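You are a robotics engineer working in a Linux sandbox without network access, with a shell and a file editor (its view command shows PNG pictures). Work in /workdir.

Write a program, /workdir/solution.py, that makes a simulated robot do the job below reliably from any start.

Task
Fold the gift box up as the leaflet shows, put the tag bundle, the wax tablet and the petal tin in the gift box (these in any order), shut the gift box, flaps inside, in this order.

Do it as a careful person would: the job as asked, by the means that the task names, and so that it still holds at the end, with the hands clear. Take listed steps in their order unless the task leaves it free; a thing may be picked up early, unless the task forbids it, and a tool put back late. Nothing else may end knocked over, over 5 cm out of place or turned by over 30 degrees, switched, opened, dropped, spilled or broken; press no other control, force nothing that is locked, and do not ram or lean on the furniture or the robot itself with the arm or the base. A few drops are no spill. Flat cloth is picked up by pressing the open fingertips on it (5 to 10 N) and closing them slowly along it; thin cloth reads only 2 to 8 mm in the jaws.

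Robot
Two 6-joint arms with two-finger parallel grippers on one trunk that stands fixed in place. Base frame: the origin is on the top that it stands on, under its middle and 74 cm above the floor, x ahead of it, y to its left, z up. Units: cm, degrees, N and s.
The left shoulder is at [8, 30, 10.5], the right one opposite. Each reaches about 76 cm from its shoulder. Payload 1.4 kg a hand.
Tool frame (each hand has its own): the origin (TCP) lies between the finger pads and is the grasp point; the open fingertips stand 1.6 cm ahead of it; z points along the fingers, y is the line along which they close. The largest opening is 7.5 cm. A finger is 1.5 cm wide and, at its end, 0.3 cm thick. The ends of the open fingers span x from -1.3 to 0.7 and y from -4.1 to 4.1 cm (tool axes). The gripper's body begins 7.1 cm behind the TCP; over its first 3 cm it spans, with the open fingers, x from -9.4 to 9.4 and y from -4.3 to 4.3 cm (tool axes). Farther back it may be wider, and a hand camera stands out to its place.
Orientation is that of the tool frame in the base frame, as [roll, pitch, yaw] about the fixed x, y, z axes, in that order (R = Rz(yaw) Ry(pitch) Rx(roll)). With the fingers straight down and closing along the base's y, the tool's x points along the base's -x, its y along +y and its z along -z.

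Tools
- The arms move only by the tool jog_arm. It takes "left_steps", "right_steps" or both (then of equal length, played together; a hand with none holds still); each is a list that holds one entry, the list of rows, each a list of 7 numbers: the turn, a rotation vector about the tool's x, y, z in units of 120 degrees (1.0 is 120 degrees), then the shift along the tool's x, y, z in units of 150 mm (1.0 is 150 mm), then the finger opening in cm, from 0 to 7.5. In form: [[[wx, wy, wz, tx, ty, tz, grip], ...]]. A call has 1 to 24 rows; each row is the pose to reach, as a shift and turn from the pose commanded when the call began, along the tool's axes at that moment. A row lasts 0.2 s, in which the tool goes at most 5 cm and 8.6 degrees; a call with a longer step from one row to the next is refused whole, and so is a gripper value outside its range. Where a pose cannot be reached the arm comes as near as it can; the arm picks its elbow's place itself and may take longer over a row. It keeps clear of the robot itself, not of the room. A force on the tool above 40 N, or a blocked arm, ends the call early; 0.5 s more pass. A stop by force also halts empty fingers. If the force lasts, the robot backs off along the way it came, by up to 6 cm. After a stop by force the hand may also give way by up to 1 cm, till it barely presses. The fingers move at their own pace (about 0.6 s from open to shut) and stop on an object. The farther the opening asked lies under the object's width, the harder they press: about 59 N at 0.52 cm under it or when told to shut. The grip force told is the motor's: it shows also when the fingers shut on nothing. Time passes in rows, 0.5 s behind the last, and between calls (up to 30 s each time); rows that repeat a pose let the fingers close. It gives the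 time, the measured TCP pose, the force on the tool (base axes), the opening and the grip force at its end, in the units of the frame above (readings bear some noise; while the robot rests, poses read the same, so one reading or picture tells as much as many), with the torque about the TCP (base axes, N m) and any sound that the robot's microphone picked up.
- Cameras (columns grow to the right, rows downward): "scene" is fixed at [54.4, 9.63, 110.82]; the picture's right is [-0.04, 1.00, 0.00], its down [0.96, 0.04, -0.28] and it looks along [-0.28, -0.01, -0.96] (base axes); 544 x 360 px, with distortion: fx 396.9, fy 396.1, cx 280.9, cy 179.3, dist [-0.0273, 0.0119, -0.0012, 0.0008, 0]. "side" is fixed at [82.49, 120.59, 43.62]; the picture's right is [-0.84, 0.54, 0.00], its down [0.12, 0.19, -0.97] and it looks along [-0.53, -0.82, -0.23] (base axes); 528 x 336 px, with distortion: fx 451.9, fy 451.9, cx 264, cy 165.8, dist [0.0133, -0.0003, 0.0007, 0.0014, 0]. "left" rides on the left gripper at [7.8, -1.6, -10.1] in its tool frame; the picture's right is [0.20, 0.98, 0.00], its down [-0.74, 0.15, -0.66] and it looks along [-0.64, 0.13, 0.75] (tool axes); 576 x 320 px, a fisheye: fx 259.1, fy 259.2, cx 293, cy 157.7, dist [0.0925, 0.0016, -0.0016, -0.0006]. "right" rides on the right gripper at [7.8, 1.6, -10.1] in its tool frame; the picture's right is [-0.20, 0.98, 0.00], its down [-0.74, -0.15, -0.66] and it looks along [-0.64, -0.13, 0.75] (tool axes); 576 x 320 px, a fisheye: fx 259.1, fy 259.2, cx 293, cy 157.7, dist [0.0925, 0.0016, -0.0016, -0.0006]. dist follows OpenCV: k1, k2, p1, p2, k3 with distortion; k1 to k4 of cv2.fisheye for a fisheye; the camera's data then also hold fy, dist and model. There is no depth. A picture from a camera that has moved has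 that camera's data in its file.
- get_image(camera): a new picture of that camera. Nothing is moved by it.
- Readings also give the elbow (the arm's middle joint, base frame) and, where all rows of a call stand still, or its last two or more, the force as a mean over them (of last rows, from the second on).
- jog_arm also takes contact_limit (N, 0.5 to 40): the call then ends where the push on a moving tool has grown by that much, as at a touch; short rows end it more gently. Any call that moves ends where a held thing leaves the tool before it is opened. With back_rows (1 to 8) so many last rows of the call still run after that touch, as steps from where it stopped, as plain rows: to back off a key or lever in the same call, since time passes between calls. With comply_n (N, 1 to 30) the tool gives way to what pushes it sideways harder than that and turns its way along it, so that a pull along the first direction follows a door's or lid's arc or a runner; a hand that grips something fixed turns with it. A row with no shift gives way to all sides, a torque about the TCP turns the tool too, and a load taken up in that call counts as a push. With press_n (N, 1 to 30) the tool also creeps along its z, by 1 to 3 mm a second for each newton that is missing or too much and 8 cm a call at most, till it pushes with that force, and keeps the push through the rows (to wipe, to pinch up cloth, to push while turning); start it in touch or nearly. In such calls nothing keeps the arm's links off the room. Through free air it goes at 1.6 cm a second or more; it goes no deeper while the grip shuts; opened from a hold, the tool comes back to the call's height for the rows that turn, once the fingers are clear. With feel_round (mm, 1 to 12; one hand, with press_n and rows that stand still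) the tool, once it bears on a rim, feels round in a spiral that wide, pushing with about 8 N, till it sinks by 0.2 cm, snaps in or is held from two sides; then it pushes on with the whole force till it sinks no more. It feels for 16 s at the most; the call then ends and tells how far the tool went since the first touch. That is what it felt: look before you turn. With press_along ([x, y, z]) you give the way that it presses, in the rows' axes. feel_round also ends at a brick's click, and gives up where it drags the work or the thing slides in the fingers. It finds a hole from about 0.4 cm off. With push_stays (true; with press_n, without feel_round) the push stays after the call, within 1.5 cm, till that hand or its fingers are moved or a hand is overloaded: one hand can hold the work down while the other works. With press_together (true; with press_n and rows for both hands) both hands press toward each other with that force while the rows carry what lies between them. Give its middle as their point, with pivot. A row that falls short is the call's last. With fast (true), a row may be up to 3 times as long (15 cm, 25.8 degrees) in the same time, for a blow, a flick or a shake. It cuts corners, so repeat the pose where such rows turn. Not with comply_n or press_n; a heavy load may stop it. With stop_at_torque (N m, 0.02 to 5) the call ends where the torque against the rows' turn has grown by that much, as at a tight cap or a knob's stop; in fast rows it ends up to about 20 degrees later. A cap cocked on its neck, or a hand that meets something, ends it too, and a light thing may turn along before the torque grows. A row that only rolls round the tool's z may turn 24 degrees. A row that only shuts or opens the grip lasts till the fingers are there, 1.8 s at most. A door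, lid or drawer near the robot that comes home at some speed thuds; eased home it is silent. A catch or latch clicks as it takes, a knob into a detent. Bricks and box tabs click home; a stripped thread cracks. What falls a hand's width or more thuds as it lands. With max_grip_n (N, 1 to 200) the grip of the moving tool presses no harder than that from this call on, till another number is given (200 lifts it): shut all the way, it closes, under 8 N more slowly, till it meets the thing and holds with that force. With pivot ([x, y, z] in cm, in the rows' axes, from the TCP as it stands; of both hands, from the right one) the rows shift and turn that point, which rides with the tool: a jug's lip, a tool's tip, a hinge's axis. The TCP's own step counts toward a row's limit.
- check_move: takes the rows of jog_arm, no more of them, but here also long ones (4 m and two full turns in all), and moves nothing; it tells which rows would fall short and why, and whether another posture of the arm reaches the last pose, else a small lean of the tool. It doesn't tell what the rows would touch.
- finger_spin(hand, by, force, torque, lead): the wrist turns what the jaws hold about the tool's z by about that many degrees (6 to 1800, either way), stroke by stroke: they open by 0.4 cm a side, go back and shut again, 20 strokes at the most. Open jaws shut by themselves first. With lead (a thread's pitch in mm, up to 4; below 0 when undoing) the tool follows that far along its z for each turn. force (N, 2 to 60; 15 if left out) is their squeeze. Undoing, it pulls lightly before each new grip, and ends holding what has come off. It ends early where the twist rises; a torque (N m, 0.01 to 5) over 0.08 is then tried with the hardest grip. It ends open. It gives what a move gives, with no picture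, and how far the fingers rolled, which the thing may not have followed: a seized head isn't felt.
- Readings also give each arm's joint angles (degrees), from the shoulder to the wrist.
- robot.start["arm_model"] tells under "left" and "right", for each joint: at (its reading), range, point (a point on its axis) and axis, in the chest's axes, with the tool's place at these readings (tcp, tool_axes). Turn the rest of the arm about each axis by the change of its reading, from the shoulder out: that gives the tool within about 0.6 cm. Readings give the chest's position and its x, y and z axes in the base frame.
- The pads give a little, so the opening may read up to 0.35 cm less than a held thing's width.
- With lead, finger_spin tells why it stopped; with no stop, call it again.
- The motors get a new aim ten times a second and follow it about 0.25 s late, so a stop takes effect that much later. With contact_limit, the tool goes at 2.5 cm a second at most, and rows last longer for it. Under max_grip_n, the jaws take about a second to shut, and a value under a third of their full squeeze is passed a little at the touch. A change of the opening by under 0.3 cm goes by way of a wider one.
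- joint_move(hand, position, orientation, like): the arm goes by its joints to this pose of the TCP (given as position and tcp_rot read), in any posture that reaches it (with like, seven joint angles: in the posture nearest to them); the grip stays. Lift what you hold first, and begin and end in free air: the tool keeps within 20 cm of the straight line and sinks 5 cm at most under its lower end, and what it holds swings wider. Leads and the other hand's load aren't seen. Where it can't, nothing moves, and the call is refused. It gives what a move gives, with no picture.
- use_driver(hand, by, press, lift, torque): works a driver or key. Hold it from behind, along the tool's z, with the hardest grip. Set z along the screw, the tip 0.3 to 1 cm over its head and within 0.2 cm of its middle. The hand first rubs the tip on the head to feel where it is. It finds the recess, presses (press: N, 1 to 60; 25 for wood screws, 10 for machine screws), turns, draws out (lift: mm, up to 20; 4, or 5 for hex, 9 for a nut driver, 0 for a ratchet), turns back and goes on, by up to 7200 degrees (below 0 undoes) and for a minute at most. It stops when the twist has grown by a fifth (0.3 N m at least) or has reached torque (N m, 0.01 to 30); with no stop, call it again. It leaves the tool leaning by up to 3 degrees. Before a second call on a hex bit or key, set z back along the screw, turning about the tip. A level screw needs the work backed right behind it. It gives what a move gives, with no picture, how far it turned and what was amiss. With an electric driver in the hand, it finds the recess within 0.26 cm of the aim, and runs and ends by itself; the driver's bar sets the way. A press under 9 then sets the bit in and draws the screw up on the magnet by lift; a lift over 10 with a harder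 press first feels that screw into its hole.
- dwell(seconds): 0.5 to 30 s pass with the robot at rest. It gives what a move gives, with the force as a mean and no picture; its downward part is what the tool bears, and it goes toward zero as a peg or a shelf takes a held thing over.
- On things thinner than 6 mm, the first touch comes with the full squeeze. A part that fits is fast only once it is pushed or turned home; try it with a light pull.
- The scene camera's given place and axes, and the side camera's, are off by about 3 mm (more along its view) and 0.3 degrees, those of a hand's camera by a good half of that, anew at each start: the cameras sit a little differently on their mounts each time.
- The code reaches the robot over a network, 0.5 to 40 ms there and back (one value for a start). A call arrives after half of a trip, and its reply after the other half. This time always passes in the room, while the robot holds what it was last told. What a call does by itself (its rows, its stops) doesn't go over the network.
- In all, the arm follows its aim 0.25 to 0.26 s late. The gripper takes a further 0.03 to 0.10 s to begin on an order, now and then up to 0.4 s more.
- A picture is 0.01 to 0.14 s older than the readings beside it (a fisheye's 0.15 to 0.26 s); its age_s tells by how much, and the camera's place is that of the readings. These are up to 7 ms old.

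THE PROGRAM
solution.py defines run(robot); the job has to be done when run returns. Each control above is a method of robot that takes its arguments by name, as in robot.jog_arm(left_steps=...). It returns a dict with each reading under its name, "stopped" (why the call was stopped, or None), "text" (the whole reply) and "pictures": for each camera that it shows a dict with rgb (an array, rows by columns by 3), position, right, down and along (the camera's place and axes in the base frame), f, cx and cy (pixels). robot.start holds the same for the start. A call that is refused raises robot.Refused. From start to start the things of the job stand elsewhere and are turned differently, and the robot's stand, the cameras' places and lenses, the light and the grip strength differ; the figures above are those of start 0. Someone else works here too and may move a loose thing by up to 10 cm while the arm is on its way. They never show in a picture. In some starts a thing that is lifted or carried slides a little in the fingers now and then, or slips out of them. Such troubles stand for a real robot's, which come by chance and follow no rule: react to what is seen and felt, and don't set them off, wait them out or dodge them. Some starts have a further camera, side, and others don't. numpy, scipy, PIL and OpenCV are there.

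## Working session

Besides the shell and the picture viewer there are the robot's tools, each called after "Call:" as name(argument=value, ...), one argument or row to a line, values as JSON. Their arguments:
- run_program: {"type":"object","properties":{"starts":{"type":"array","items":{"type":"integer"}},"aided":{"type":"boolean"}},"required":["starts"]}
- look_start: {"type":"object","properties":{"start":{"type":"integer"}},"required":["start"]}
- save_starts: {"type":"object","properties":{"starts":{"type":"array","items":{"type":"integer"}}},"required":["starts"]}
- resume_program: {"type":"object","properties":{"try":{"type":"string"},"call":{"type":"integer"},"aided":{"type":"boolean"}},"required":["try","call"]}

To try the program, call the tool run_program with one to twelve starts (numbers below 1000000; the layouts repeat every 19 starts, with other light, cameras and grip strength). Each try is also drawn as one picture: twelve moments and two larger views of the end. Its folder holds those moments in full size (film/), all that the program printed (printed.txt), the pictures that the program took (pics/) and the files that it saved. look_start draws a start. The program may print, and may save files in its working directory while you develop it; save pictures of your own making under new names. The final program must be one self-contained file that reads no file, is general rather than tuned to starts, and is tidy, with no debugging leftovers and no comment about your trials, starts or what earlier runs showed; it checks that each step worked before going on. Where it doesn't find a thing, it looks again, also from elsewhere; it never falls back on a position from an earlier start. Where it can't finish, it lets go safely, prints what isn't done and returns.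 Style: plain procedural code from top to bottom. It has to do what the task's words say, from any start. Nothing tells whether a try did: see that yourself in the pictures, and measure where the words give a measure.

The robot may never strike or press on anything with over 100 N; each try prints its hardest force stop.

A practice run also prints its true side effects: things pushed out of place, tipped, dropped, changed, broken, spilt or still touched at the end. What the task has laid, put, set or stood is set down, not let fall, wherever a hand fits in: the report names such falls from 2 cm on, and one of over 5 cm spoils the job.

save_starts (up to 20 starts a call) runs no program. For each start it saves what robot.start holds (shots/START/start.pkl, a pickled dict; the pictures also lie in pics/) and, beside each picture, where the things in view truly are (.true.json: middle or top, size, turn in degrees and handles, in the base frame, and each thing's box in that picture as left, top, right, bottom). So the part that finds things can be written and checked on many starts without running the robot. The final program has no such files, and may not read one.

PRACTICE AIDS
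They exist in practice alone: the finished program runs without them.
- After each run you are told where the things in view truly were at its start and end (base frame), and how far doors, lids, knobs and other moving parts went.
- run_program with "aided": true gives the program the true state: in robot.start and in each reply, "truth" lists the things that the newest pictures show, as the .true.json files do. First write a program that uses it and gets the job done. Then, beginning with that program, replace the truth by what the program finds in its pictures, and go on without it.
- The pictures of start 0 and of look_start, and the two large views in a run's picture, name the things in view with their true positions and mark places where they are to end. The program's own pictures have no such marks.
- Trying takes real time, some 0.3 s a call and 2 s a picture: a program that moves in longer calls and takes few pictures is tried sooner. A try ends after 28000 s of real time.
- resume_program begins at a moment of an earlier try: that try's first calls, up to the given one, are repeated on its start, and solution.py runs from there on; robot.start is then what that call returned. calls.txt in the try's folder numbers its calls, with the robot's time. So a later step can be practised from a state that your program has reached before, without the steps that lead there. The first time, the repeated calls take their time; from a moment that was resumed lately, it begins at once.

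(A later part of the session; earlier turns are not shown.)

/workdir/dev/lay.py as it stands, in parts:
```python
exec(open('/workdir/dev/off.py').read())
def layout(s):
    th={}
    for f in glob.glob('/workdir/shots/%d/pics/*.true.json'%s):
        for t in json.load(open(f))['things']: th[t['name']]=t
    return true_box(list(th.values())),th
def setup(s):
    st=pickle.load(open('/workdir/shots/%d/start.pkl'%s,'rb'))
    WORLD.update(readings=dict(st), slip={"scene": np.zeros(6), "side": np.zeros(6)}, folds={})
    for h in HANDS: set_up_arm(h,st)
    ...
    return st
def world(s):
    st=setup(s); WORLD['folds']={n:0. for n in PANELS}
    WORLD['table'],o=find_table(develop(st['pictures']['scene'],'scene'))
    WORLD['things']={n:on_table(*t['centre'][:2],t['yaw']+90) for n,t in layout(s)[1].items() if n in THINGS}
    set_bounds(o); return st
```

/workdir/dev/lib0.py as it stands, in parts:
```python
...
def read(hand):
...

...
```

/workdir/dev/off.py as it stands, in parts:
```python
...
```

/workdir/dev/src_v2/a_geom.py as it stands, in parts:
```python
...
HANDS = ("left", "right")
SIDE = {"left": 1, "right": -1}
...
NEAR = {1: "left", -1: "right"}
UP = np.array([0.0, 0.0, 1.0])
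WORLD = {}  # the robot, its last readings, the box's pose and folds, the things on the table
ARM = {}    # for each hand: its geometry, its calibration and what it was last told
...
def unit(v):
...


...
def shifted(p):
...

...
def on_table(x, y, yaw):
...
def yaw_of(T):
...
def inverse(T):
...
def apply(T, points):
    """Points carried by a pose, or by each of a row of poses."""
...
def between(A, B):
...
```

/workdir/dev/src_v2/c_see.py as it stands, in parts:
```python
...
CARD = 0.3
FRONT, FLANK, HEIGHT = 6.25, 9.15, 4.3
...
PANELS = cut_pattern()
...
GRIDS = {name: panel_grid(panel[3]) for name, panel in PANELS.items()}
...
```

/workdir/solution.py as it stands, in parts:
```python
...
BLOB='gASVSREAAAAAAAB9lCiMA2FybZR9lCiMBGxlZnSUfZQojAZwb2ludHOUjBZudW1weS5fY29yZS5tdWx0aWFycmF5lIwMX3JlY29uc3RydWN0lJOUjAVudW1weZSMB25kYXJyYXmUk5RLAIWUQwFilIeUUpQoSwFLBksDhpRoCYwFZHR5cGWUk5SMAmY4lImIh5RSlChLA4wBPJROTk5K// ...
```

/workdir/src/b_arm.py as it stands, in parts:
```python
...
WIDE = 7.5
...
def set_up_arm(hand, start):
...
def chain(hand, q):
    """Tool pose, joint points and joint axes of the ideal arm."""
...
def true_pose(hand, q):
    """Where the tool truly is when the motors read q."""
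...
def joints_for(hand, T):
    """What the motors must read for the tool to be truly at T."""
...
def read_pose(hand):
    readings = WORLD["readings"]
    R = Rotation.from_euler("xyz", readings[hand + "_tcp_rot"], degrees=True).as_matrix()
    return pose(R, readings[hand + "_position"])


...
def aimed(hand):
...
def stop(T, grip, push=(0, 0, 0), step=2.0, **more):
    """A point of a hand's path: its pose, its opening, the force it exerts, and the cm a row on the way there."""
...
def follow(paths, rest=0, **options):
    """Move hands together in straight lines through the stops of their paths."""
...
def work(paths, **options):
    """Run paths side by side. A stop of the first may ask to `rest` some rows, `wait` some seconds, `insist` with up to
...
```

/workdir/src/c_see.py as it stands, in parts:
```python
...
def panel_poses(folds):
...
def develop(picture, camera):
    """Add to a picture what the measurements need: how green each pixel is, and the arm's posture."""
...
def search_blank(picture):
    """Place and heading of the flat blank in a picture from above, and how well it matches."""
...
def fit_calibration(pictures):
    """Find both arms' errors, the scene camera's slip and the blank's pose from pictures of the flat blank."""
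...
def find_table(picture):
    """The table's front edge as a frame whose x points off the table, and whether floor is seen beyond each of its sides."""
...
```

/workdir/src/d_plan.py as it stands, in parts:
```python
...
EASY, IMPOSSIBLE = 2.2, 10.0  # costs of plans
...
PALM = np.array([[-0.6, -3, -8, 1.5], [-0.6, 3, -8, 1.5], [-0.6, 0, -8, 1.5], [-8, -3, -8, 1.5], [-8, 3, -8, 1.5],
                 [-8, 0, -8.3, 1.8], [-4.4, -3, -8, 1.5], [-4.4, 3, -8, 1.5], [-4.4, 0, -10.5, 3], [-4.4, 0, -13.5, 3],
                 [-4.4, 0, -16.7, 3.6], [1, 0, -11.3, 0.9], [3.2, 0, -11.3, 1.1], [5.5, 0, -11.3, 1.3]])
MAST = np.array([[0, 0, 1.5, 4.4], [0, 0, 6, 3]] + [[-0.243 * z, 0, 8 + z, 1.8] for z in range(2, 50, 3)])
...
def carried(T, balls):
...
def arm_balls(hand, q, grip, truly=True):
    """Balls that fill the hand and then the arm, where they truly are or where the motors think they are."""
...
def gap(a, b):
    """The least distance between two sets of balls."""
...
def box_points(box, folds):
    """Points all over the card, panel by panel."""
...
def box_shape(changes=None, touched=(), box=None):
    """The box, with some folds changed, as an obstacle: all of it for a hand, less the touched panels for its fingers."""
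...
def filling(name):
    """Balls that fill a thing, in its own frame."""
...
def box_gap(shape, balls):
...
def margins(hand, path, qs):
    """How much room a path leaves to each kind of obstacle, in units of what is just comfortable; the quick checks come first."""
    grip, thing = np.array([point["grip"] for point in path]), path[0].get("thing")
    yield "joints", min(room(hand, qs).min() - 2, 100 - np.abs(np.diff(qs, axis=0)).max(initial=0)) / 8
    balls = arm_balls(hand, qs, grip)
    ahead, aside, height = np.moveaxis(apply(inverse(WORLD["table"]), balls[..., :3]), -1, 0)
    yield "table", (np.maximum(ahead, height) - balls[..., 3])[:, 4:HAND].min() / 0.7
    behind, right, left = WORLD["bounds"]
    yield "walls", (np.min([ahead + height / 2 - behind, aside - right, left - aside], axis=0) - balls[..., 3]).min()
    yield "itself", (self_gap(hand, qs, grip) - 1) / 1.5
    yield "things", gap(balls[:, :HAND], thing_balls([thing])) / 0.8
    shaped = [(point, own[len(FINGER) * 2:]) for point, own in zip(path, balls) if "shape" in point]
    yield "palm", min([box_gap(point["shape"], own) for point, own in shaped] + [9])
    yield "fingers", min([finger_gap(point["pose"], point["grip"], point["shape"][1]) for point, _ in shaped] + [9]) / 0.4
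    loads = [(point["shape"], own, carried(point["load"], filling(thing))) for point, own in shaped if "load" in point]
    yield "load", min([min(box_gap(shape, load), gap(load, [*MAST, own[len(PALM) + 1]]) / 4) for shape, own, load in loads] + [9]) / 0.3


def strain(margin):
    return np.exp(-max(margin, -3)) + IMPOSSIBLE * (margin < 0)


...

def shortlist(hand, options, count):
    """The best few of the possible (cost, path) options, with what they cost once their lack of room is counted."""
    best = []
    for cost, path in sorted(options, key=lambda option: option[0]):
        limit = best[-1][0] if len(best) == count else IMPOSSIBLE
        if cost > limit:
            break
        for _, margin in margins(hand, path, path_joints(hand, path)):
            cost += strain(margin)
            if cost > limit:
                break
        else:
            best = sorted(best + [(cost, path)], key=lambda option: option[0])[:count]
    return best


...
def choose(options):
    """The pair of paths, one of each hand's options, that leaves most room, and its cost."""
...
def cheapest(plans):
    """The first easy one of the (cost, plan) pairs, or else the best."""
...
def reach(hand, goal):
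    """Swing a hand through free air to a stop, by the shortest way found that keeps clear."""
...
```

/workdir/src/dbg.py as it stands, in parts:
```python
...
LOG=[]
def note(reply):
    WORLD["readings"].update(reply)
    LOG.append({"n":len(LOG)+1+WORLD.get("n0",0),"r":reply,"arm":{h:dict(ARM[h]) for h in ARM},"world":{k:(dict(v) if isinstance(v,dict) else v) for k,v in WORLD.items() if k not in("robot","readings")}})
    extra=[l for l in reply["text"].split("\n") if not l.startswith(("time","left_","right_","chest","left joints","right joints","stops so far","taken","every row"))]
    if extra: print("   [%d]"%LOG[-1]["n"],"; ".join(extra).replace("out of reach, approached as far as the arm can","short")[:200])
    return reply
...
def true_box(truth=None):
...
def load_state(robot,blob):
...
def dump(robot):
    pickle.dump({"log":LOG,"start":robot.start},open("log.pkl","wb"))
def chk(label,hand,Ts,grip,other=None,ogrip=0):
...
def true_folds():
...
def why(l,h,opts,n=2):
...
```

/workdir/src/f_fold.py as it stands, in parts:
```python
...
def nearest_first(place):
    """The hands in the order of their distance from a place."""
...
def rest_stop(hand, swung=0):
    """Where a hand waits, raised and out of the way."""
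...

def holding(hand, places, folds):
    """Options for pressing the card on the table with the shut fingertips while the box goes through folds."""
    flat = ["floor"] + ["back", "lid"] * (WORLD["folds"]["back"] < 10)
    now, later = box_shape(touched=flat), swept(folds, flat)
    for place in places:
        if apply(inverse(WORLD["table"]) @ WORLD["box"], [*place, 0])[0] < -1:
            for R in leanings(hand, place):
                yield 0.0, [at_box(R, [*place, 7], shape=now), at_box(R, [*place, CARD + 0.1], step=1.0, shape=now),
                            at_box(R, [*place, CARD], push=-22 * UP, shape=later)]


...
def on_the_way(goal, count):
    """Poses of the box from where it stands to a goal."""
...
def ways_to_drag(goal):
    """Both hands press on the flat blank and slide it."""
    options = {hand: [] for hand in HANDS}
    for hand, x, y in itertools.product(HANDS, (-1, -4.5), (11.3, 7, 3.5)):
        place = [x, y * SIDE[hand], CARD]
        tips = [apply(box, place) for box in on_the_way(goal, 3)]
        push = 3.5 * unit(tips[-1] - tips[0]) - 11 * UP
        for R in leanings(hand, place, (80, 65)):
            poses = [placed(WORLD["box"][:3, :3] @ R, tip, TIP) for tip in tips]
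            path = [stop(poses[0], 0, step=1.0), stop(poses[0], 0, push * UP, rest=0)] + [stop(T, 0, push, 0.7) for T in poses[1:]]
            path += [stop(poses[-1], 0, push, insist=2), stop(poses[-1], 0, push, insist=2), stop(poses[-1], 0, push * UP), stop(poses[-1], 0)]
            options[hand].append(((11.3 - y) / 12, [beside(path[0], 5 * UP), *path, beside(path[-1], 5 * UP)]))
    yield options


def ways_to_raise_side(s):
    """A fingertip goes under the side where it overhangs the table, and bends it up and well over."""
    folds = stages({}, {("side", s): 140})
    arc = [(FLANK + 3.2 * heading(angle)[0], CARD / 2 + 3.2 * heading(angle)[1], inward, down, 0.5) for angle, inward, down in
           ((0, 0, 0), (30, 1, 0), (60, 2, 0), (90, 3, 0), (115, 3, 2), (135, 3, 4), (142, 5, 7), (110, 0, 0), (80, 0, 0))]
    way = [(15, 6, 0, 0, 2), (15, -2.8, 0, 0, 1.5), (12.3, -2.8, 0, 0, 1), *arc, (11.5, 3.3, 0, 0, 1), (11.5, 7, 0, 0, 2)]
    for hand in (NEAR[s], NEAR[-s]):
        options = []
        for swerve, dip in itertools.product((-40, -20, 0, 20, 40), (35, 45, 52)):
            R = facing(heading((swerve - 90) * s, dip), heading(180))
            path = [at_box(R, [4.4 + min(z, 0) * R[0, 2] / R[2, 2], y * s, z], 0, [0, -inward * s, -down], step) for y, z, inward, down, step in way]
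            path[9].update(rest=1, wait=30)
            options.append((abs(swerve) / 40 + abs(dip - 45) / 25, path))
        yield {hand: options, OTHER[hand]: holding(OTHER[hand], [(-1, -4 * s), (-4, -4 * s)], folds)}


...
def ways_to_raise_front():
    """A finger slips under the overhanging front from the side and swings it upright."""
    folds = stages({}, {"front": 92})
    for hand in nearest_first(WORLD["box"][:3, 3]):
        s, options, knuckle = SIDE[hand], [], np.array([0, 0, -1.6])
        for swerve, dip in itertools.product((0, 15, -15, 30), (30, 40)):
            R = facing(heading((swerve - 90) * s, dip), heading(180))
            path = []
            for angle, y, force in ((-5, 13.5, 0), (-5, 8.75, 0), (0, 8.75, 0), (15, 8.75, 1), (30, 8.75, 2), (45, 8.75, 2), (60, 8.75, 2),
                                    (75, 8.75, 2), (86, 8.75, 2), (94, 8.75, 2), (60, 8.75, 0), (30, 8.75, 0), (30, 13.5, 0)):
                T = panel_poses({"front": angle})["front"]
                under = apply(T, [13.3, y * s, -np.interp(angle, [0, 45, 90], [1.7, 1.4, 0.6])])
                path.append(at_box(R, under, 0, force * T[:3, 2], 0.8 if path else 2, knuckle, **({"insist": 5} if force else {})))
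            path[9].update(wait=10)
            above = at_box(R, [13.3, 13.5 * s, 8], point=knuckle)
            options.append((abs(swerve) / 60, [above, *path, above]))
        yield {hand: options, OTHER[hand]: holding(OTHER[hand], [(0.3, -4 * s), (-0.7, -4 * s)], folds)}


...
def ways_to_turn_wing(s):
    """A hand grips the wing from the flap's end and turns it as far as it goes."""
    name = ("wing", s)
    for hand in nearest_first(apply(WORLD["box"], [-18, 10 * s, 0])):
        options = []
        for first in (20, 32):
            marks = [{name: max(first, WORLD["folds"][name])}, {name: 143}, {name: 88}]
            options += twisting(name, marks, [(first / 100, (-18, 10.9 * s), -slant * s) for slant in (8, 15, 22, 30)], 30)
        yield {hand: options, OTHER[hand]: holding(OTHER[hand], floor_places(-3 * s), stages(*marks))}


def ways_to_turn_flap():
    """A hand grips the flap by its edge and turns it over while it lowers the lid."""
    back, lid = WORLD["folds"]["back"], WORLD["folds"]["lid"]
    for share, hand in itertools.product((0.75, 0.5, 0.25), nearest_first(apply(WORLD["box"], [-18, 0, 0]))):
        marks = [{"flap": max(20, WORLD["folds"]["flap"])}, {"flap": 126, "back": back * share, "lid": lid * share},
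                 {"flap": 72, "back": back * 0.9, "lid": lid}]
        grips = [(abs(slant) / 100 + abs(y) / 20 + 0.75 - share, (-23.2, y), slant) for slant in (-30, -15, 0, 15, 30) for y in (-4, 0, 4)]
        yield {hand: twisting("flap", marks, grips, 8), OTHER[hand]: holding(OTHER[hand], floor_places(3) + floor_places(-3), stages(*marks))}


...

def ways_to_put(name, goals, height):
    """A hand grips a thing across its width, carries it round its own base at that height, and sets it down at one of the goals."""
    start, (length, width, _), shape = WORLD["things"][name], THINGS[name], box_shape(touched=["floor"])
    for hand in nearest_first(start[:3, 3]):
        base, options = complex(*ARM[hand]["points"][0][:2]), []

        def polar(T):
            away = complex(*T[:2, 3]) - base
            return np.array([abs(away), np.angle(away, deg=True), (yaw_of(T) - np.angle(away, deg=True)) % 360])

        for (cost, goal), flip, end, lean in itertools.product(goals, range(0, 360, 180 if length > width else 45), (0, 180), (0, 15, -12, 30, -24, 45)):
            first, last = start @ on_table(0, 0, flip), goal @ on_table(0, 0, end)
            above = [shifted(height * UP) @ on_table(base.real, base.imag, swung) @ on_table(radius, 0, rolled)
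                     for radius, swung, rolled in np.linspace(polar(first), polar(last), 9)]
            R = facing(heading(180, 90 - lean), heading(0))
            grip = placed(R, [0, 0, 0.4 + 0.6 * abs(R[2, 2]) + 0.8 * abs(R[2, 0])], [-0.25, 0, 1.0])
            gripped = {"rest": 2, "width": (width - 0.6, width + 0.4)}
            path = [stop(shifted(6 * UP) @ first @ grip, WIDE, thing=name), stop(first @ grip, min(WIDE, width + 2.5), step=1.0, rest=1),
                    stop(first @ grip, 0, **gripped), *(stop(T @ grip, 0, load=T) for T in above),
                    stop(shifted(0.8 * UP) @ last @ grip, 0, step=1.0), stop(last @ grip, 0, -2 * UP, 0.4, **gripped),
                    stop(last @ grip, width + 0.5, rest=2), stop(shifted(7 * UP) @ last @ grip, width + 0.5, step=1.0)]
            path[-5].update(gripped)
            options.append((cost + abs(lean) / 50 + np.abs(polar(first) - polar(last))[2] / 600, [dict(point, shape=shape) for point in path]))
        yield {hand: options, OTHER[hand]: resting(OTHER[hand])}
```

```bash
cd /workdir && cat > src/g_job.py <<'E'


# ---------------------------------------------------------------- steps
# A step has the ways to make it, notes what it is expected to bring about, and tells whether it is made.

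SLOTS = {"tag bundle": (-0.2, 5.0, 0), "wax tablet": (-0.2, -5.5, 0), "petal tin": (-0.2, -0.5, 90)}


def folding(label, result, least, ways, *arguments):
    """A fold is made once the angles named in its expected result add up to `least`."""
    return {"label": label, "ways": lambda: ways(*arguments), "loose": list(result),
            "expect": lambda: WORLD.update(folds={**WORLD["folds"], **result}),
            "made": lambda: sum(WORLD["folds"][name] for name in result) >= least}


def shifting(goal):
    ways = ways_to_carry if TRAY[-1]["made"]() else ways_to_drag
    return {"label": "move the box within reach", "ways": lambda: ways(goal), "expect": lambda: move_box(goal), "loose": ["box"],
            "made": lambda: (np.abs(between(goal, WORLD["box"])) < [0.7, 1.0, 1, 1, 1, 2.5]).all()}


def putting(name, label, goals, made):
    def expect():
        WORLD["things"] = {**WORLD["things"], name: goals()[0][1]}

    return {"label": label, "ways": lambda: ways_to_put(name, goals()), "expect": expect, "loose": [name], "made": made}


def packing(name):
    return putting(name, "put the %s in" % name, lambda: [(0, WORLD["box"] @ shifted(CARD * UP) @ on_table(*SLOTS[name]))],
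                   lambda: is_inside(name))


def parking(name, ground):
    return putting(name, "move the %s aside" % name, lambda: free_spots(name, ground), lambda: distance_from(ground, name) > 2.5)


TRAY = [folding("raise a side", {("side", s): 83}, 68, ways_to_raise_side, s) for s in (1, -1)] \
    + [folding("turn an ear in", {(ear, s): 81}, 62, ways_to_turn_ear, (ear, s)) for s in (1, -1) for ear in ("front ear", "back ear")] \
    + [folding("raise the front wall", {"front": 52}, 35, ways_to_raise_front),
       folding("crease the front wall's top", {"top": 47, "inner": 6}, 36, ways_to_crease_top),
       folding("lock the inner wall", {"front": 89, "top": 78, "inner": 101}, 255, ways_to_roll_wall)]
BACK = [folding("raise the back wall", {"back": 48, "lid": 0}, 30, ways_to_raise_back)]
LID = [folding("turn a wing in", {("wing", s): 84}, 74, ways_to_turn_wing, s) for s in (1, -1)] \
    + [folding("turn the flap in", {"flap": 70}, 48, ways_to_turn_flap)]
PACK = [packing(name) for name in SLOTS]
SHUT = [folding("shut the lid", {"back": 87, "lid": 93}, 174, ways_to_shut)]


def is_inside(name):
    x, y, _ = apply(inverse(WORLD["box"]), WORLD["things"][name][:3, 3])
    return abs(x) < FRONT and abs(y) < FLANK


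def move_box(box):
    """Note that the box, and what is in it, now stands there."""
    change = box @ inverse(WORLD["box"])
    WORLD["things"] = {name: change @ T if is_inside(name) else T for name, T in WORLD["things"].items()}
    WORLD["box"] = box


def set_bounds():
    """The room behind, right and left that is known to be free: what the robot and the things take up, and sides where the floor is seen."""
    balls = np.vstack([arm_balls(hand, ARM[hand]["home"], WIDE) + [0, 0, 0, 1.5] for hand in HANDS]
                      + [[*ARM[hand]["points"][0], 9] for hand in HANDS] + [[*T[:3, 3], 9] for T in WORLD["things"].values()] + [[0, 0, 0, 7]])
    ahead, aside, _ = apply(inverse(WORLD["table"]), balls[:, :3]).T
    WORLD["bounds"] = ((ahead - balls[:, 3]).min(), (aside - balls[:, 3]).min() - 50 * WORLD["open"][-1],
                       (aside + balls[:, 3]).max() + 50 * WORLD["open"][1])


def distance_from(ground, name):
    """How far a thing lies from points on the table."""
    return cdist(ground, apply(WORLD["things"][name], filling(name)[:, :3])[:, :2]).min() - 1


def free_spots(name, ground):
    """Places for a thing, with their costs: surely on the table, in easy reach, and clear of that ground and of all else."""
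    spots, bases = [], [ARM[hand]["points"][0][:2] for hand in HANDS]
    taken = np.array([[0, 0]] + [T[:2, 3] for other, T in WORLD["things"].items() if other != name])
    known = apply(inverse(WORLD["table"]), [[*place, 0] for place in [*bases, *taken, WORLD["things"][name][:2, 3]]])
    for base, radius, azimuth in itertools.product(bases, (18, 24, 31, 38), range(-105, 106, 15)):
        spot = on_table(*base, azimuth) @ on_table(radius, 0, 0)
        ahead, aside, _ = apply(inverse(WORLD["table"]), spot[:3, 3])
        clearance, crowd, way = (cdist(points, [spot[:2, 3]]).min() for points in (ground, taken, [WORLD["things"][name][:2, 3]]))
        if known[:, 0].min() < ahead < -6.5 and known[:, 1].min() - 1 < aside < known[:, 1].max() + 1 and clearance > 7.5 and crowd > 10:
            spots.append((way / 60 + 8 / min(clearance, 18), spot))
    return sorted(spots, key=lambda spot: spot[0])[:8]


def stands_at_edge():
    """Poses of the blank with its front over the table's edge, the handiest first."""
    middle = apply(inverse(WORLD["table"]), [18, 0, 0])[1]
    return [WORLD["table"] @ shifted([-2, middle + aside, 0]) for aside in (1.5, 0, -1.5, 4, -4, 7, -7, 11, -11)]


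def stands_on_table():
    """Poses of the tray wholly on the table that it can be taken to without touching the mast, the handiest first."""
    stands, points = [], np.vstack(list(box_points(np.eye(4), WORLD["folds"]).values()))
    for x, y, yaw in itertools.product((20, 22, 25, 29), (0, -5, 5, -10, 10), (-90, 90, 0, -45, 45)):
        box = on_table(x, y, yaw)
        overhang = apply(inverse(WORLD["table"]) @ box, GRIDS["floor"])[:, 0].max()
        if overhang < 1 and min(gap(carried(T, np.c_[points, 0 * points[:, 0]]), MAST) for T in on_the_way(box, 6)) > 0.8:
            stands.append((abs(x - 23) / 3 + abs(y) / 4 + (yaw % 90) / 45 + (yaw > 0) / 2, box))
    return [box for _, box in sorted(stands, key=lambda stand: stand[0])[:24]]


def plan(step):
    return cheapest(choose(options) for options in step["ways"]())


def rehearse(box, steps):
    """What the steps would cost with the box standing there and nothing in its way: the hardest, and more for each that can't be made."""
    real = {key: WORLD[key] for key in ("box", "folds", "things")}
    move_box(box)
    needed = [name for step in steps for name in step["loose"]]
    WORLD["things"] = {name: T for name, T in WORLD["things"].items() if is_inside(name) or name in needed}
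    costs = []
    for step in steps:
        cost = plan(step)[0]
        if cost >= IMPOSSIBLE:
            break
        costs.append(cost)
        step["expect"]()
    WORLD.update(real)
    print("   rehearse", box[:2, 3], "%.0f" % yaw_of(box), np.round(costs, 1))  # DEV
    return max(costs) / 2 + 5 * (1 - len(costs) / len(steps)) ** 0.3 if costs else np.inf


def relocate(stands, steps):
    """Take the box to the stand that suits the steps best, after moving aside what lies in its way."""
    cost, goal = cheapest((rehearse(box, steps), box) for box in stands())
    if cost >= IMPOSSIBLE:
        return False
    ground = np.vstack([points[:, :2] for box in on_the_way(goal, 8) for points in box_points(box, WORLD["folds"]).values()])
    return make([parking(name, ground) for name in THINGS if not is_inside(name)]) and attempt(shifting(goal))


# ---------------------------------------------------------------- carrying steps out

def retire():
    """Both hands go to where they wait, the higher one first."""
    return all([reach(hand, rest_stop(hand)) for hand in sorted(HANDS, key=lambda hand: -aimed(hand)[2, 3])])


def back_out(hand):
    """Stop pushing, let go and draw the fingers back."""
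    T, width = aimed(hand), WORLD["readings"][hand + "_width"]
    grip = min(WIDE, width + 1.5 * (width > ARM[hand]["grip"] + 0.08))
    follow({hand: [stop(T, ARM[hand]["grip"]), stop(T, grip)]}, rest=2)
    for way in (-6 * T[:3, 2], 6 * UP, -3 * T[:3, 2], 3 * UP):
        if follow({hand: [stop(shifted(way) @ T, grip, step=1.0)]}):
            break


def perform(paths):
    """Run the working hand's path, while the other waits, holds the box down, or runs its own in step."""
    worker, helper = paths
    if len(paths[helper]) == len(paths[worker]):
        return work(paths)
    if len(paths[helper]) == 1:
        return work({worker: paths[worker]}, max_grip_n=25 if "thing" in paths[worker][0] else 200)
    return follow({helper: paths[helper]}) and work({worker: paths[worker]}, max_grip_n=200) and follow({helper: paths[helper][-2::-1]})


def attempt(step):
    """Bring the hands to a step, look again from there, run it, and look at what came of it. False if there is no way to do it."""
    for approach in range(5):
        cost, paths = plan(step)
        if approach != 1: show(step["label"], cost, paths)  # DEV
        if cost >= IMPOSSIBLE:
            retire()
            return False
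        if approach and all(is_near(hand, path[0]) for hand, path in paths.items()):
            break
        if retire() and all(reach(hand, paths[hand][0]) for hand in reversed(paths)):
            observe([look(hand) for hand in paths if len(paths[hand]) > 1])
    else:
        return False
    if not perform(paths):
        print("   FAILED")  # DEV
        for hand in paths:
            if len(paths[hand]) > 1:
                back_out(hand)
    pictures = [look(hand) for hand in paths if len(paths[hand]) > 1]
    retire()
    step["expect"]()
    observe(pictures + [look("scene")], step["loose"])
    tell("after " + step["label"], full=True)  # DEV
    return True


def make(steps, stands=None):
    """Make the steps in their order, each till it is seen to be made. Where the hands can't get at one, the box goes to another stand."""
    tries = [0] * len(steps)
    while True:
        due = [k for k, step in enumerate(steps) if not step["made"]()]
        if not due:
            return True
        tries[due[0]] += 1
        if tries[due[0]] > 6 or not (attempt(steps[due[0]]) or stands and relocate(stands, [steps[k] for k in due])):
            print("Not done: could not %s." % steps[due[0]]["label"])
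            return False


# ---------------------------------------------------------------- the job

def views(hand, target, count):
    """Stops with ample room from which a hand's camera sees the target, in postures as unlike each other as can be."""
    qs = np.random.default_rng(0).uniform(*ARM[hand]["range"].T * [1, 1, 1, 0.9, 1, 0.9], (40000, 6))
    tools = true_pose(hand, qs)
    rays = apply(inverse(tools), target) - ARM[hand]["mount"][:3, 3]
    distances = np.linalg.norm(rays, axis=1)
    good = (rays @ unit([-0.35, 0, 0.94]) > 0.94 * distances) & (distances < 42) & (tools[:, 2, 3] > 9) & (tools[:, 2, 2] < -0.5)
    shape = box_shape()
    options = [(distance / 60, [stop(T, WIDE, shape=shape)]) for distance, T in zip(distances[good], tools[good])]
    stops = [path[0] for cost, path in shortlist(hand, options, 6 * count) if cost < 1.2]
    postures, chosen = np.array([joints_for(hand, point["pose"]) * [1, 1, 1, 1, 1, 0.6] for point in stops]), [0] * bool(stops)
    while len(chosen) < min(count, len(stops)):
        chosen.append(cdist(postures, postures[chosen]).min(1).argmax())
    return [stops[k] for k in sorted(chosen, key=lambda k: postures[k, 5])]


def calibrate():
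    """Look at the flat blank from all round with both hands, to learn where the hands truly are."""
    pictures, extra = [look("scene")], []
    for hand in HANDS:
        for point in views(hand, apply(WORLD["box"], [-3, 0, 0]), 6):
            if reach(hand, point):
                pictures.append(look(hand))
        extra.append(look("scene"))
        retire()
    x, sd, good = fit_calibration(pictures)
    print("cal", len(pictures), good, x[:9], x[15:24])  # DEV
    return True


def survey(robot):
    """Find the blank, the table's edge and the things."""
    WORLD.update(robot=robot, readings=dict(robot.start), slip={"scene": np.zeros(6), "side": np.zeros(6)},
                 folds={name: 0.0 for name in PANELS}, things={})
    for hand in HANDS:
        set_up_arm(hand, robot.start)
    scene = develop(robot.start["pictures"]["scene"], "scene")
    WORLD["box"] = on_table(*search_blank(scene)[0])
    WORLD["table"], WORLD["open"] = find_table(scene)
    set_bounds()
    retire()
    calibrate()
    find_things()
    set_bounds()
    return True
E
python3 - <<'E'
import re
s=open('/workdir/src/d_plan.py').read()
s=s.replace('''def shortlist(hand, options, count):
    """The best few of the possible (cost, path) options, with what they cost once their lack of room is counted."""
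    best = []
    for cost, path in sorted(options, key=lambda option: option[0]):
''','''def is_near(hand, point):
    D = ARM[hand]["there"] - point["pose"]
    return np.linalg.norm(D[:3, 3]) < 2.5 and np.linalg.norm(D[:3, :3]) < 0.25


def shortlist(hand, options, count):
    """The best few of the possible (cost, path) options, with what they cost once their lack of room is counted."""
    best, ARM[hand]["there"] = [], aimed(hand)
    options = [(cost - (len(path) > 1 and is_near(hand, path[0])), path) for cost, path in options]
    for cost, path in sorted(options, key=lambda option: option[0]):
''')
s=s.replace('''    return np.exp(-max(margin, -3)) + IMPOSSIBLE * (margin < 0)''','''    return np.exp(-max(margin, -3)) + (IMPOSSIBLE + 2) * (margin < 0)''')
s=s.replace('''    yield "load", min([min(box_gap(shape, load), gap(load, [*MAST, own[len(PALM) + 1]]) / 4) for shape, own, load in loads] + [9]) / 0.3
''','''    yield "load", min([min(box_gap(shape, load), gap(load, [*MAST, own[len(PALM) + 1]]) / 4) for shape, own, load in loads] + [9]) / 0.3
''')
open('/workdir/src/d_plan.py','w').write(s)
s=open('/workdir/src/f_fold.py').read()
s=s.replace('''def holding(hand, places, folds):''','''def overhang(place):
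    """How far a place on the box lies beyond the table's edge."""
    return apply(inverse(WORLD["table"]) @ WORLD["box"], [*place, 0])[0]


def holding(hand, places, folds):''')
s=s.replace('''if apply(inverse(WORLD["table"]) @ WORLD["box"], [*place, 0])[0] < -1:''','''if overhang(place) < -0.8:''')
s=s.replace('''    for hand in (NEAR[s], NEAR[-s]):
        options = []
        for swerve, dip in itertools.product((-40''','''    for hand in (NEAR[s], NEAR[-s]) if overhang((3.0, 14 * s)) > 0 else ():
        options = []
        for swerve, dip in itertools.product((-40''')
s=s.replace('''    for hand in nearest_first(WORLD["box"][:3, 3]):
        s, options, knuckle''','''    for hand in nearest_first(WORLD["box"][:3, 3]) if overhang((FRONT, 0)) > 0 else ():
        s, options, knuckle''')
s=s.replace('''    options = {hand: [] for hand in HANDS}
    for hand, x, y in itertools.product(HANDS, (-1, -4.5), (11.3, 7, 3.5)):
        place = [x, y * SIDE[hand], CARD]
''','''    options = {hand: [] for hand in HANDS}
    shape = box_shape(touched=[name for name, T in panel_poses(WORLD["folds"]).items() if T[2, 2] > 0.98])
    for hand, (x, y) in itertools.product(HANDS, ((-1, 7.5), (-4.5, 7.5), (-2, 3.5), (-15, 7.5))):
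        place = [x, y * SIDE[hand], CARD]
''')
s=s.replace("path = [stop(poses[0], 0, step=1.0), stop","path = [stop(poses[0], 0, step=1.0, shape=shape), stop").replace("(11.3 - y) / 12","(7.5 - y - x) / 12")
s=s.replace('''def ways_to_put(name, goals, height):
    """A hand grips a thing across its width, carries it round its own base at that height, and sets it down at one of the goals."""''','''def ways_to_put(name, goals):
    """A hand grips a thing across its width, carries it round its own base, no higher than it must, and sets it down at one of the goals."""''')
s=s.replace('''            above = [shifted(height * UP) @ on_table(base.real, base.imag, swung) @ on_table(radius, 0, rolled)
                     for radius, swung, rolled in np.linspace(polar(first), polar(last), 9)]
''','''            way = [on_table(base.real, base.imag, swung) @ on_table(radius, 0, rolled) for radius, swung, rolled in np.linspace(polar(first), polar(last), 9)]
            above = [shifted(np.interp(shape[0].query(T[:3, 3] + HEIGHT * UP)[0], [9, 13], [5.3, 2.6]) * UP) @ T for T in way]
''')
open('/workdir/src/f_fold.py','w').write(s)
s=open('/workdir/src/dbg.py').read()
s=s.replace('''    WORLD["readings"].update(reply)
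    LOG''','''    WORLD["readings"].update(reply)
    if reply.get("truth"): TRUTH.update({x["name"]:x for x in reply["truth"]})
    LOG''').replace("LOG=[]","LOG=[]; TRUTH={}; OBS=[]").replace('''{"log":LOG,''','''{"log":LOG,"obs":OBS,''')
open('/workdir/src/dbg.py','w').write(s)
E
cat > dev/begin.py <<'E'
def run(robot):
    t=time.process_time()
    try: main(robot)
    finally: dump(robot); print("cpu %.0f calls %d time %.0f"%(time.process_time()-t,len(LOG),WORLD["readings"]["time"]))
def true_things():
    return {n:shifted(t['foot_top_z'][0]*UP)@on_table(*t['centre'][:2],t['yaw']+90) for n,t in TRUTH.items() if n in THINGS}
def sync():
    WORLD['box']=true_box(); WORLD['folds']={**WORLD['folds'],**true_folds()}; WORLD['things']={**WORLD['things'],**true_things()}
def wait(t): note(WORLD['robot'].dwell(seconds=t))
_look=look
def look(camera):
    p=_look(camera); p['n']=LOG[-1]['n']; return p
E
cat > dev/aid.py <<'E'
def find_things():
    TRUTH.update({x["name"]:x for x in WORLD["robot"].start["truth"] if x["name"] not in TRUTH})
    if len(true_things())<3: look('side')
    tell('cal'); sync(); print('things',list(WORLD['things']))
def observe(pictures,loose=()):
    OBS.append({'pics':[p['n'] for p in pictures],'loose':loose,'world':{k:WORLD[k] for k in ('box','folds','things')}})
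    for e in LOG:
        if e['n']>=pictures[0]['n'] and e['r'].get('truth'): WORLD['readings']['truth']=e['r']['truth']; sync()
def main(robot):
    if BLOB: load_state(robot,BLOB)
    else: survey(robot)
    ok = make(TRAY, stands_at_edge) and make(BACK, stands_on_table) and make(LID, stands_on_table) and make(PACK, stands_on_table) and make(LID + SHUT, stands_on_table)
    print("RESULT", ok)
E
cat > dev/dry.py <<'E'
# dry run of the job against an ideal kinematic robot; every step succeeds. usage: dry.py starts...
exec(open('/workdir/dev/lay.py').read())
class R:
    calls=0
    def jog_arm(s,**k):
        r={'text':'time','stopped':None}; s.calls+=1
        for h in HANDS:
            T=chain(h,ARM[h]['aim'])[0]
            r[h+'_position']=T[:3,3]; r[h+'_tcp_rot']=Rotation.from_matrix(T[:3,:3]).as_euler('xyz',degrees=True); r[h+'_width']=ARM[h]['grip']
        return r
    dwell=jog_arm
def note(r): WORLD['readings'].update(r); return r
tell=lambda *a,**k:None
holds=lambda *a:True
look=lambda c:None
_perform=perform; LAST={}
def perform(paths):
    p=next(iter(paths.values())); LAST.clear()
    if 'thing' in p[0]: LAST[p[0]['thing']]=p[-3]['pose']@inverse(p[2]['pose'])@WORLD['things'][p[0]['thing']]
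    return _perform(paths)
def observe(p,loose=()):
    if loose and LAST: WORLD['things']={**WORLD['things'],**LAST}
    return True
if '-v' not in sys.argv:
    def show(label,cost,paths): print('%s %.1f%s;'%(label.replace('the ','')[:14],cost,next(iter(paths))[0] if paths else ''),end=' ',flush=True)
for s in [int(a) for a in sys.argv[1:] if a.isdigit()]:
    t=time.time(); world(s); WORLD['robot']=R(); retire(); print('== START',s)
    ok = make(TRAY, stands_at_edge) and make(BACK, stands_on_table) and make(LID, stands_on_table) and make(PACK, stands_on_table) and make(LID + SHUT, stands_on_table)
    print('\nRESULT',s,ok,'%.0fs'%(time.time()-t),WORLD['robot'].calls,flush=True)
E
sed -i "s/WORLD\['table'\],o=/WORLD['table'],WORLD['open']=/; s/set_bounds(o)/set_bounds()/" dev/lay.py
python3 dev/dry.py 5 -v 2>&1 | cut -c1-170
```

```text
== START 5
PLAN raise a side inf
   rehearse [29.17  1.49] -0 [0.2 0.2 0.5 1.2 0.5 0.8 0.1 2.1 1.6]
PLAN move the wax tablet aside 1.64 | r az-2 dip90 cam178 itself 0.8 | l az-5 dip70 cam178 joints 1.5 | gap 30.5
PLAN move the box within reach 0.36 | l az-95 dip80 cam-165 | r az66 dip65 cam-114 | gap 6.9
PLAN raise a side 0.23 | l az-90 dip45 cam180 | r az91 dip62 cam-89 | gap 9.6
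PLAN raise a side 0.22 | r az90 dip45 cam180 | l az-52 dip75 cam82 | gap 9.0
PLAN turn an ear in 0.50 | l az-90 dip83 cam-180 | r az73 dip75 cam-107 | gap 6.1
PLAN turn an ear in 1.18 | l az-90 dip83 cam22 | r az88 dip75 cam-172 | gap 2.5
PLAN turn an ear in 0.52 | r az90 dip83 cam180 | l az-70 dip75 cam156 | gap 5.9
PLAN turn an ear in 0.82 | r az90 dip83 cam-22 | l az-110 dip62 cam21 | gap 4.5
PLAN raise the front wall 0.14 | l az-90 dip40 cam180 | r az50 dip75 cam-50 | gap 10.1
PLAN crease the front wall's top 2.08 | r az90 dip45 cam-90 joints 1.3 palm 0.7 fingers 0.7 | l az-7 dip62 cam173 | gap 4.5
PLAN lock the inner wall 1.57 | l az-90 dip66 cam90 palm 0.5 | r az16 dip62 cam-83 | gap 3.5
PLAN raise the back wall 1.75 | l az-90 dip75 cam90 joints 0.7 | r az2 dip70 cam180 joints 1.2 | gap 21.1
PLAN turn a wing in inf
   rehearse [22.  0.] -90 []
   rehearse [22.  0.] 0 []
   rehearse [25.  0.] 0 []
   rehearse [22.  0.] 90 []
   rehearse [20.  0.] -90 [2.6 2.3]
   rehearse [20.  0.] 90 []
   rehearse [22. -5.] -90 [2.4 1.6]
   rehearse [22. -5.] 0 []
   rehearse [22.  5.] -90 []
   rehearse [22.  5.] 0 []
   rehearse [25. -5.] 0 []
   rehearse [25.  5.] 0 []
   rehearse [22. -5.] 90 []
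   rehearse [22.  5.] 90 []
   rehearse [20. -5.] -90 [2.2 1.7]
   rehearse [20.  5.] -90 []
   rehearse [20. -5.] 90 []
   rehearse [20.  5.] 90 []
PLAN move the box within reach 0.64 | r az90 dip75 cam-90 | l az-3 dip70 cam-180 joints 1.5 | gap 18.0
PLAN turn a wing in 2.24 | l az-23 dip51 cam-115 joints 0.8 palm 0.3 fingers 0.6 | r az158 dip75 cam-102 | gap 4.5
PLAN turn a wing in 1.68 | l az34 dip51 cam119 palm 0.4 fingers 1.3 | r az145 dip75 cam-81 | gap 6.2
PLAN turn the flap in inf
   rehearse [22.  0.] -90 []
   rehearse [22.  0.] 0 []
   rehearse [25.  0.] 0 []
   rehearse [20.  0.] -90 []
   rehearse [22. -5.] -90 []
   rehearse [22. -5.] 0 []
   rehearse [22.  5.] -90 [3.9]
PLAN move the petal tin aside inf
Not done: could not move the petal tin aside.
Not done: could not turn the flap in.

RESULT 5 False 58s 199
```

```bash
cd /workdir && cat > dev/t.py <<'E'
exec(open('dev/lay.py').read())
world(5); WORLD['things']={}
for e in TRAY+BACK: e['expect']()
F=WORLD['folds']
for b in ((22,0,-90),(22,-5,-90)):
  WORLD['box']=on_table(*b); WORLD['folds']=F; print(b)
  for e in LID:
    t=time.time(); c,p=plan(e); show(e['label']+' %.1fs'%(time.time()-t),c,p)
    if c>10:
      for o in list(e['ways']())[::2]:
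        for h in list(o)[:1]: why('',h,list(o[h]),3)
    e['expect']()
E
python3 dev/t.py; grep -n "wing\|flap" dev/e14.py | cut -c1-220
```

```text
(22, 0, -90)
PLAN turn a wing in 0.1s inf
WHY  l 14.3 c=0.32 joints -0.0 palm 0.3 fingers 0.6 [ 10  21  80  86  54 -28] [ 10  21  80  86  54 -28]
WHY  l 14.4 c=0.32 joints 0.9 palm 0.5 fingers -0.3 [  8  13  90  77  51 -26] [  25  -23  133   46   60 -108]
WHY  l 14.4 c=0.20 joints 0.9 palm 0.5 fingers -0.3 [  6  16  90  78  50 -18] [  25  -23  133   46   60 -108]
PLAN turn a wing in 0.8s 1.89 | l az34 dip55 cam128 joints 1.5 palm 0.4 fingers 1.3 | r az147 dip75 cam-79 | gap 6.3
PLAN turn the flap in 0.2s inf
WHY  l 30.7 c=0.50 joints -2.7 palm 0.2 fingers 0.8 [ 20 -39 123  59  82  28] [ 63  35  99 107 144  76]
WHY  l 32.2 c=0.30 joints -2.8 [ 28 -47 125  65  87  35] [ 69  33 104 108 138  80]
WHY  l 34.6 c=0.50 joints -2.0 palm -0.2 fingers 0.9 [  51  -54  136   63  101 -125] [ 74  27 119 101 135 -96]
WHY  l 15.0 c=0.75 joints -0.3 palm 0.2 fingers 0.8 [ 20 -39 123  59  82  28] [ 60  24 110  88 143  65]
WHY  l 15.8 c=0.55 joints -0.9 [ 28 -47 125  65  87  35] [ 69  -4 103  93 126  66]
WHY  l 17.4 c=0.60 joints -1.3 [ 12 -22 111  70  72  18] [ 53  31  99  96 134  65]
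WHY  l 14.5 c=1.00 joints -0.1 palm 0.2 fingers 0.8 [ 20 -39 123  59  82  28] [ 60  -2 101  86 128  55]
WHY  l 15.8 c=0.80 joints -0.9 [ 28 -47 125  65  87  35] [ 69  -4 103  93 126  66]
WHY  l 16.2 c=0.85 joints -1.0 [ 12 -22 111  70  72  18] [ 50   7  88  94 117  50]
(22, -5, -90)
PLAN turn a wing in 0.8s 2.36 | l az-23 dip51 cam-115 joints 0.5 palm 0.3 fingers 0.6 | r az155 dip75 cam-106 | gap 4.8
PLAN turn a wing in 0.7s 1.58 | l az34 dip51 cam119 palm 0.4 fingers 1.3 | r az142 dip75 cam-84 | gap 6.2
PLAN turn the flap in 0.2s inf
WHY  l 36.1 c=0.35 joints -3.7 [  45  -35  123   66   85 -131] [ 71  41  92 115 122 -96]
WHY  l 36.3 c=0.30 joints -3.8 [ 48 -40 124  60  99  51] [ 72  43  88 116 136  82]
WHY  l 36.7 c=0.50 joints -3.9 fingers 0.9 [ 65 -43 124  67 108  66] [ 79  41  91 116 130  85]
WHY  l 18.6 c=0.75 joints -1.4 palm 0.2 fingers 0.8 [ 37 -34 122  55  92  42] [ 64  34  96  97 140  70]
WHY  l 19.5 c=0.55 joints -1.7 [ 48 -40 124  60  99  51] [ 71  32 100  99 135  76]
WHY  l 20.8 c=0.60 joints -1.9 [  45  -35  123   66   85 -131] [  45  -35  123   66   85 -131]
WHY  l 15.7 c=1.00 joints -0.6 palm 0.2 fingers 0.8 [ 37 -34 122  55  92  42] [ 65   8  90  91 127  61]
WHY  l 17.1 c=0.80 joints -1.2 [ 48 -40 124  60  99  51] [ 72   6  92  95 125  70]
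WHY  l 19.2 c=0.85 joints -1.6 [ 26 -19 110  65  77  31] [ 56  17  76  99 116  56]
```

```bash
cd /workdir && sed -i 's/for slant in (-30, -15, 0, 15, 30) for y in (-4, 0, 4)\]/for slant in range(-45, 46, 15) for y in (-4, 0, 4)]/; s/for slant in (8, 15, 22, 30)\], 30)/for slant in (8, 15, 21, 26)], 30)/' src/f_fold.py && cat > dev/t.py <<'E'
exec(open('dev/lay.py').read())
world(5); WORLD['things']={}
for e in TRAY+BACK: e['expect']()
F=WORLD['folds']
def quick(e):
    best=(99,'')
    for o in e['ways']():
        h=next(iter(o)); l=shortlist(h,o[h],1)
        if l: best=min(best,(l[0][0],h[0]))
    return '%.1f%s'%best if best[0]<10 else '  - '
for yaw in [int(a) for a in sys.argv[1:]]:
 for x in (22,28):
  out='%4d x=%d'%(yaw,x)
  for y in (-8,-3,2,7):
    WORLD['box']=on_table(x,y,yaw); WORLD['folds']=F; out+=' |'
    for e in LID: out+=' '+quick(e); e['expect']()
  print(out,flush=True)
E
python3 dev/t.py -150 -135 -120 -105 -90 -75 > /tmp/a.txt & python3 dev/t.py -60 -45 -30 -15 0 > /tmp/b.txt; wait; cat /tmp/a.txt /tmp/b.txt
```

```text
-150 x=22 |   -    -  0.8l |   -    -  0.9l |   -    -  1.1l |   -    -  1.5l
-150 x=28 |   -    -  1.1l |   -    -  1.1l |   -    -  1.1l |   -    -  1.3l
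-135 x=22 |   -    -  0.9l |   -    -  0.8l |   -    -  0.8l |   -    -  1.0l
-135 x=28 |   -    -  0.8l |   -    -  0.8l |   -    -  0.8l |   -    -  1.0l
-120 x=22 |   -    -  1.0l |   -    -  0.9l |   -    -  0.9l |   -    -  1.0l
-120 x=28 |   -    -  0.9l |   -    -  0.9l |   -    -  0.9l |   -    -  0.8l
-105 x=22 |   -  1.4l 1.5l |   -  1.6l 1.4l |   -  2.3l 1.3l |   -    -  1.4l
-105 x=28 |   -  1.6l 1.3l |   -  1.8l 1.1l |   -    -  1.0l |   -    -  0.9l
 -90 x=22 | 1.9l 1.7l   -  | 2.3l 1.4l   -  |   -  2.3l 2.9l |   -    -  2.7l
 -90 x=28 |   -  1.3l 2.3l |   -  1.3l 1.9l |   -  1.6l 1.6l |   -  2.4l 1.3l
 -75 x=22 | 1.4l   -    -  | 1.6l 2.3l   -  | 1.9l 2.1l   -  | 2.6l   -    - 
 -75 x=28 | 1.6l 2.0l   -  | 1.7l 1.4l   -  | 2.1l 1.5l   -  |   -  2.7l   - 
 -60 x=22 | 1.2l   -    -  | 1.3l   -    -  | 1.7l   -    -  | 2.3l 2.9l   - 
 -60 x=28 | 1.2l   -  2.3r | 1.3l   -  1.7r | 1.6l 1.9l   -  | 1.9l 2.2l   - 
 -45 x=22 | 1.2l   -    -  | 1.3l   -    -  | 2.0l   -  2.8r |   -    -    - 
 -45 x=28 | 1.2l   -  1.6r | 1.2l   -  2.1r | 1.3l   -  1.8r | 1.8l 2.9l 1.4r
 -30 x=22 | 1.4l   -  2.0l | 1.4l   -  1.9l | 2.0l   -  2.2l |   -    -    - 
 -30 x=28 | 1.2l   -  1.4r | 1.2l   -  1.2r | 1.3l   -  1.6r | 2.2l   -  1.5r
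 -15 x=22 |   -    -    -  | 2.3l   -  2.4l | 2.5l   -  1.7l |   -    -  1.8l
 -15 x=28 | 1.7l   -  1.4r | 1.5l   -  1.3r | 1.5l   -  1.4r | 2.2l   -  1.2r
   0 x=22 |   -    -    -  |   -    -    -  |   -    -    -  |   -    -  2.1l
   0 x=28 |   -    -  1.2l |   -    -  1.1l |   -    -  1.3l |   -    -  1.2r
```

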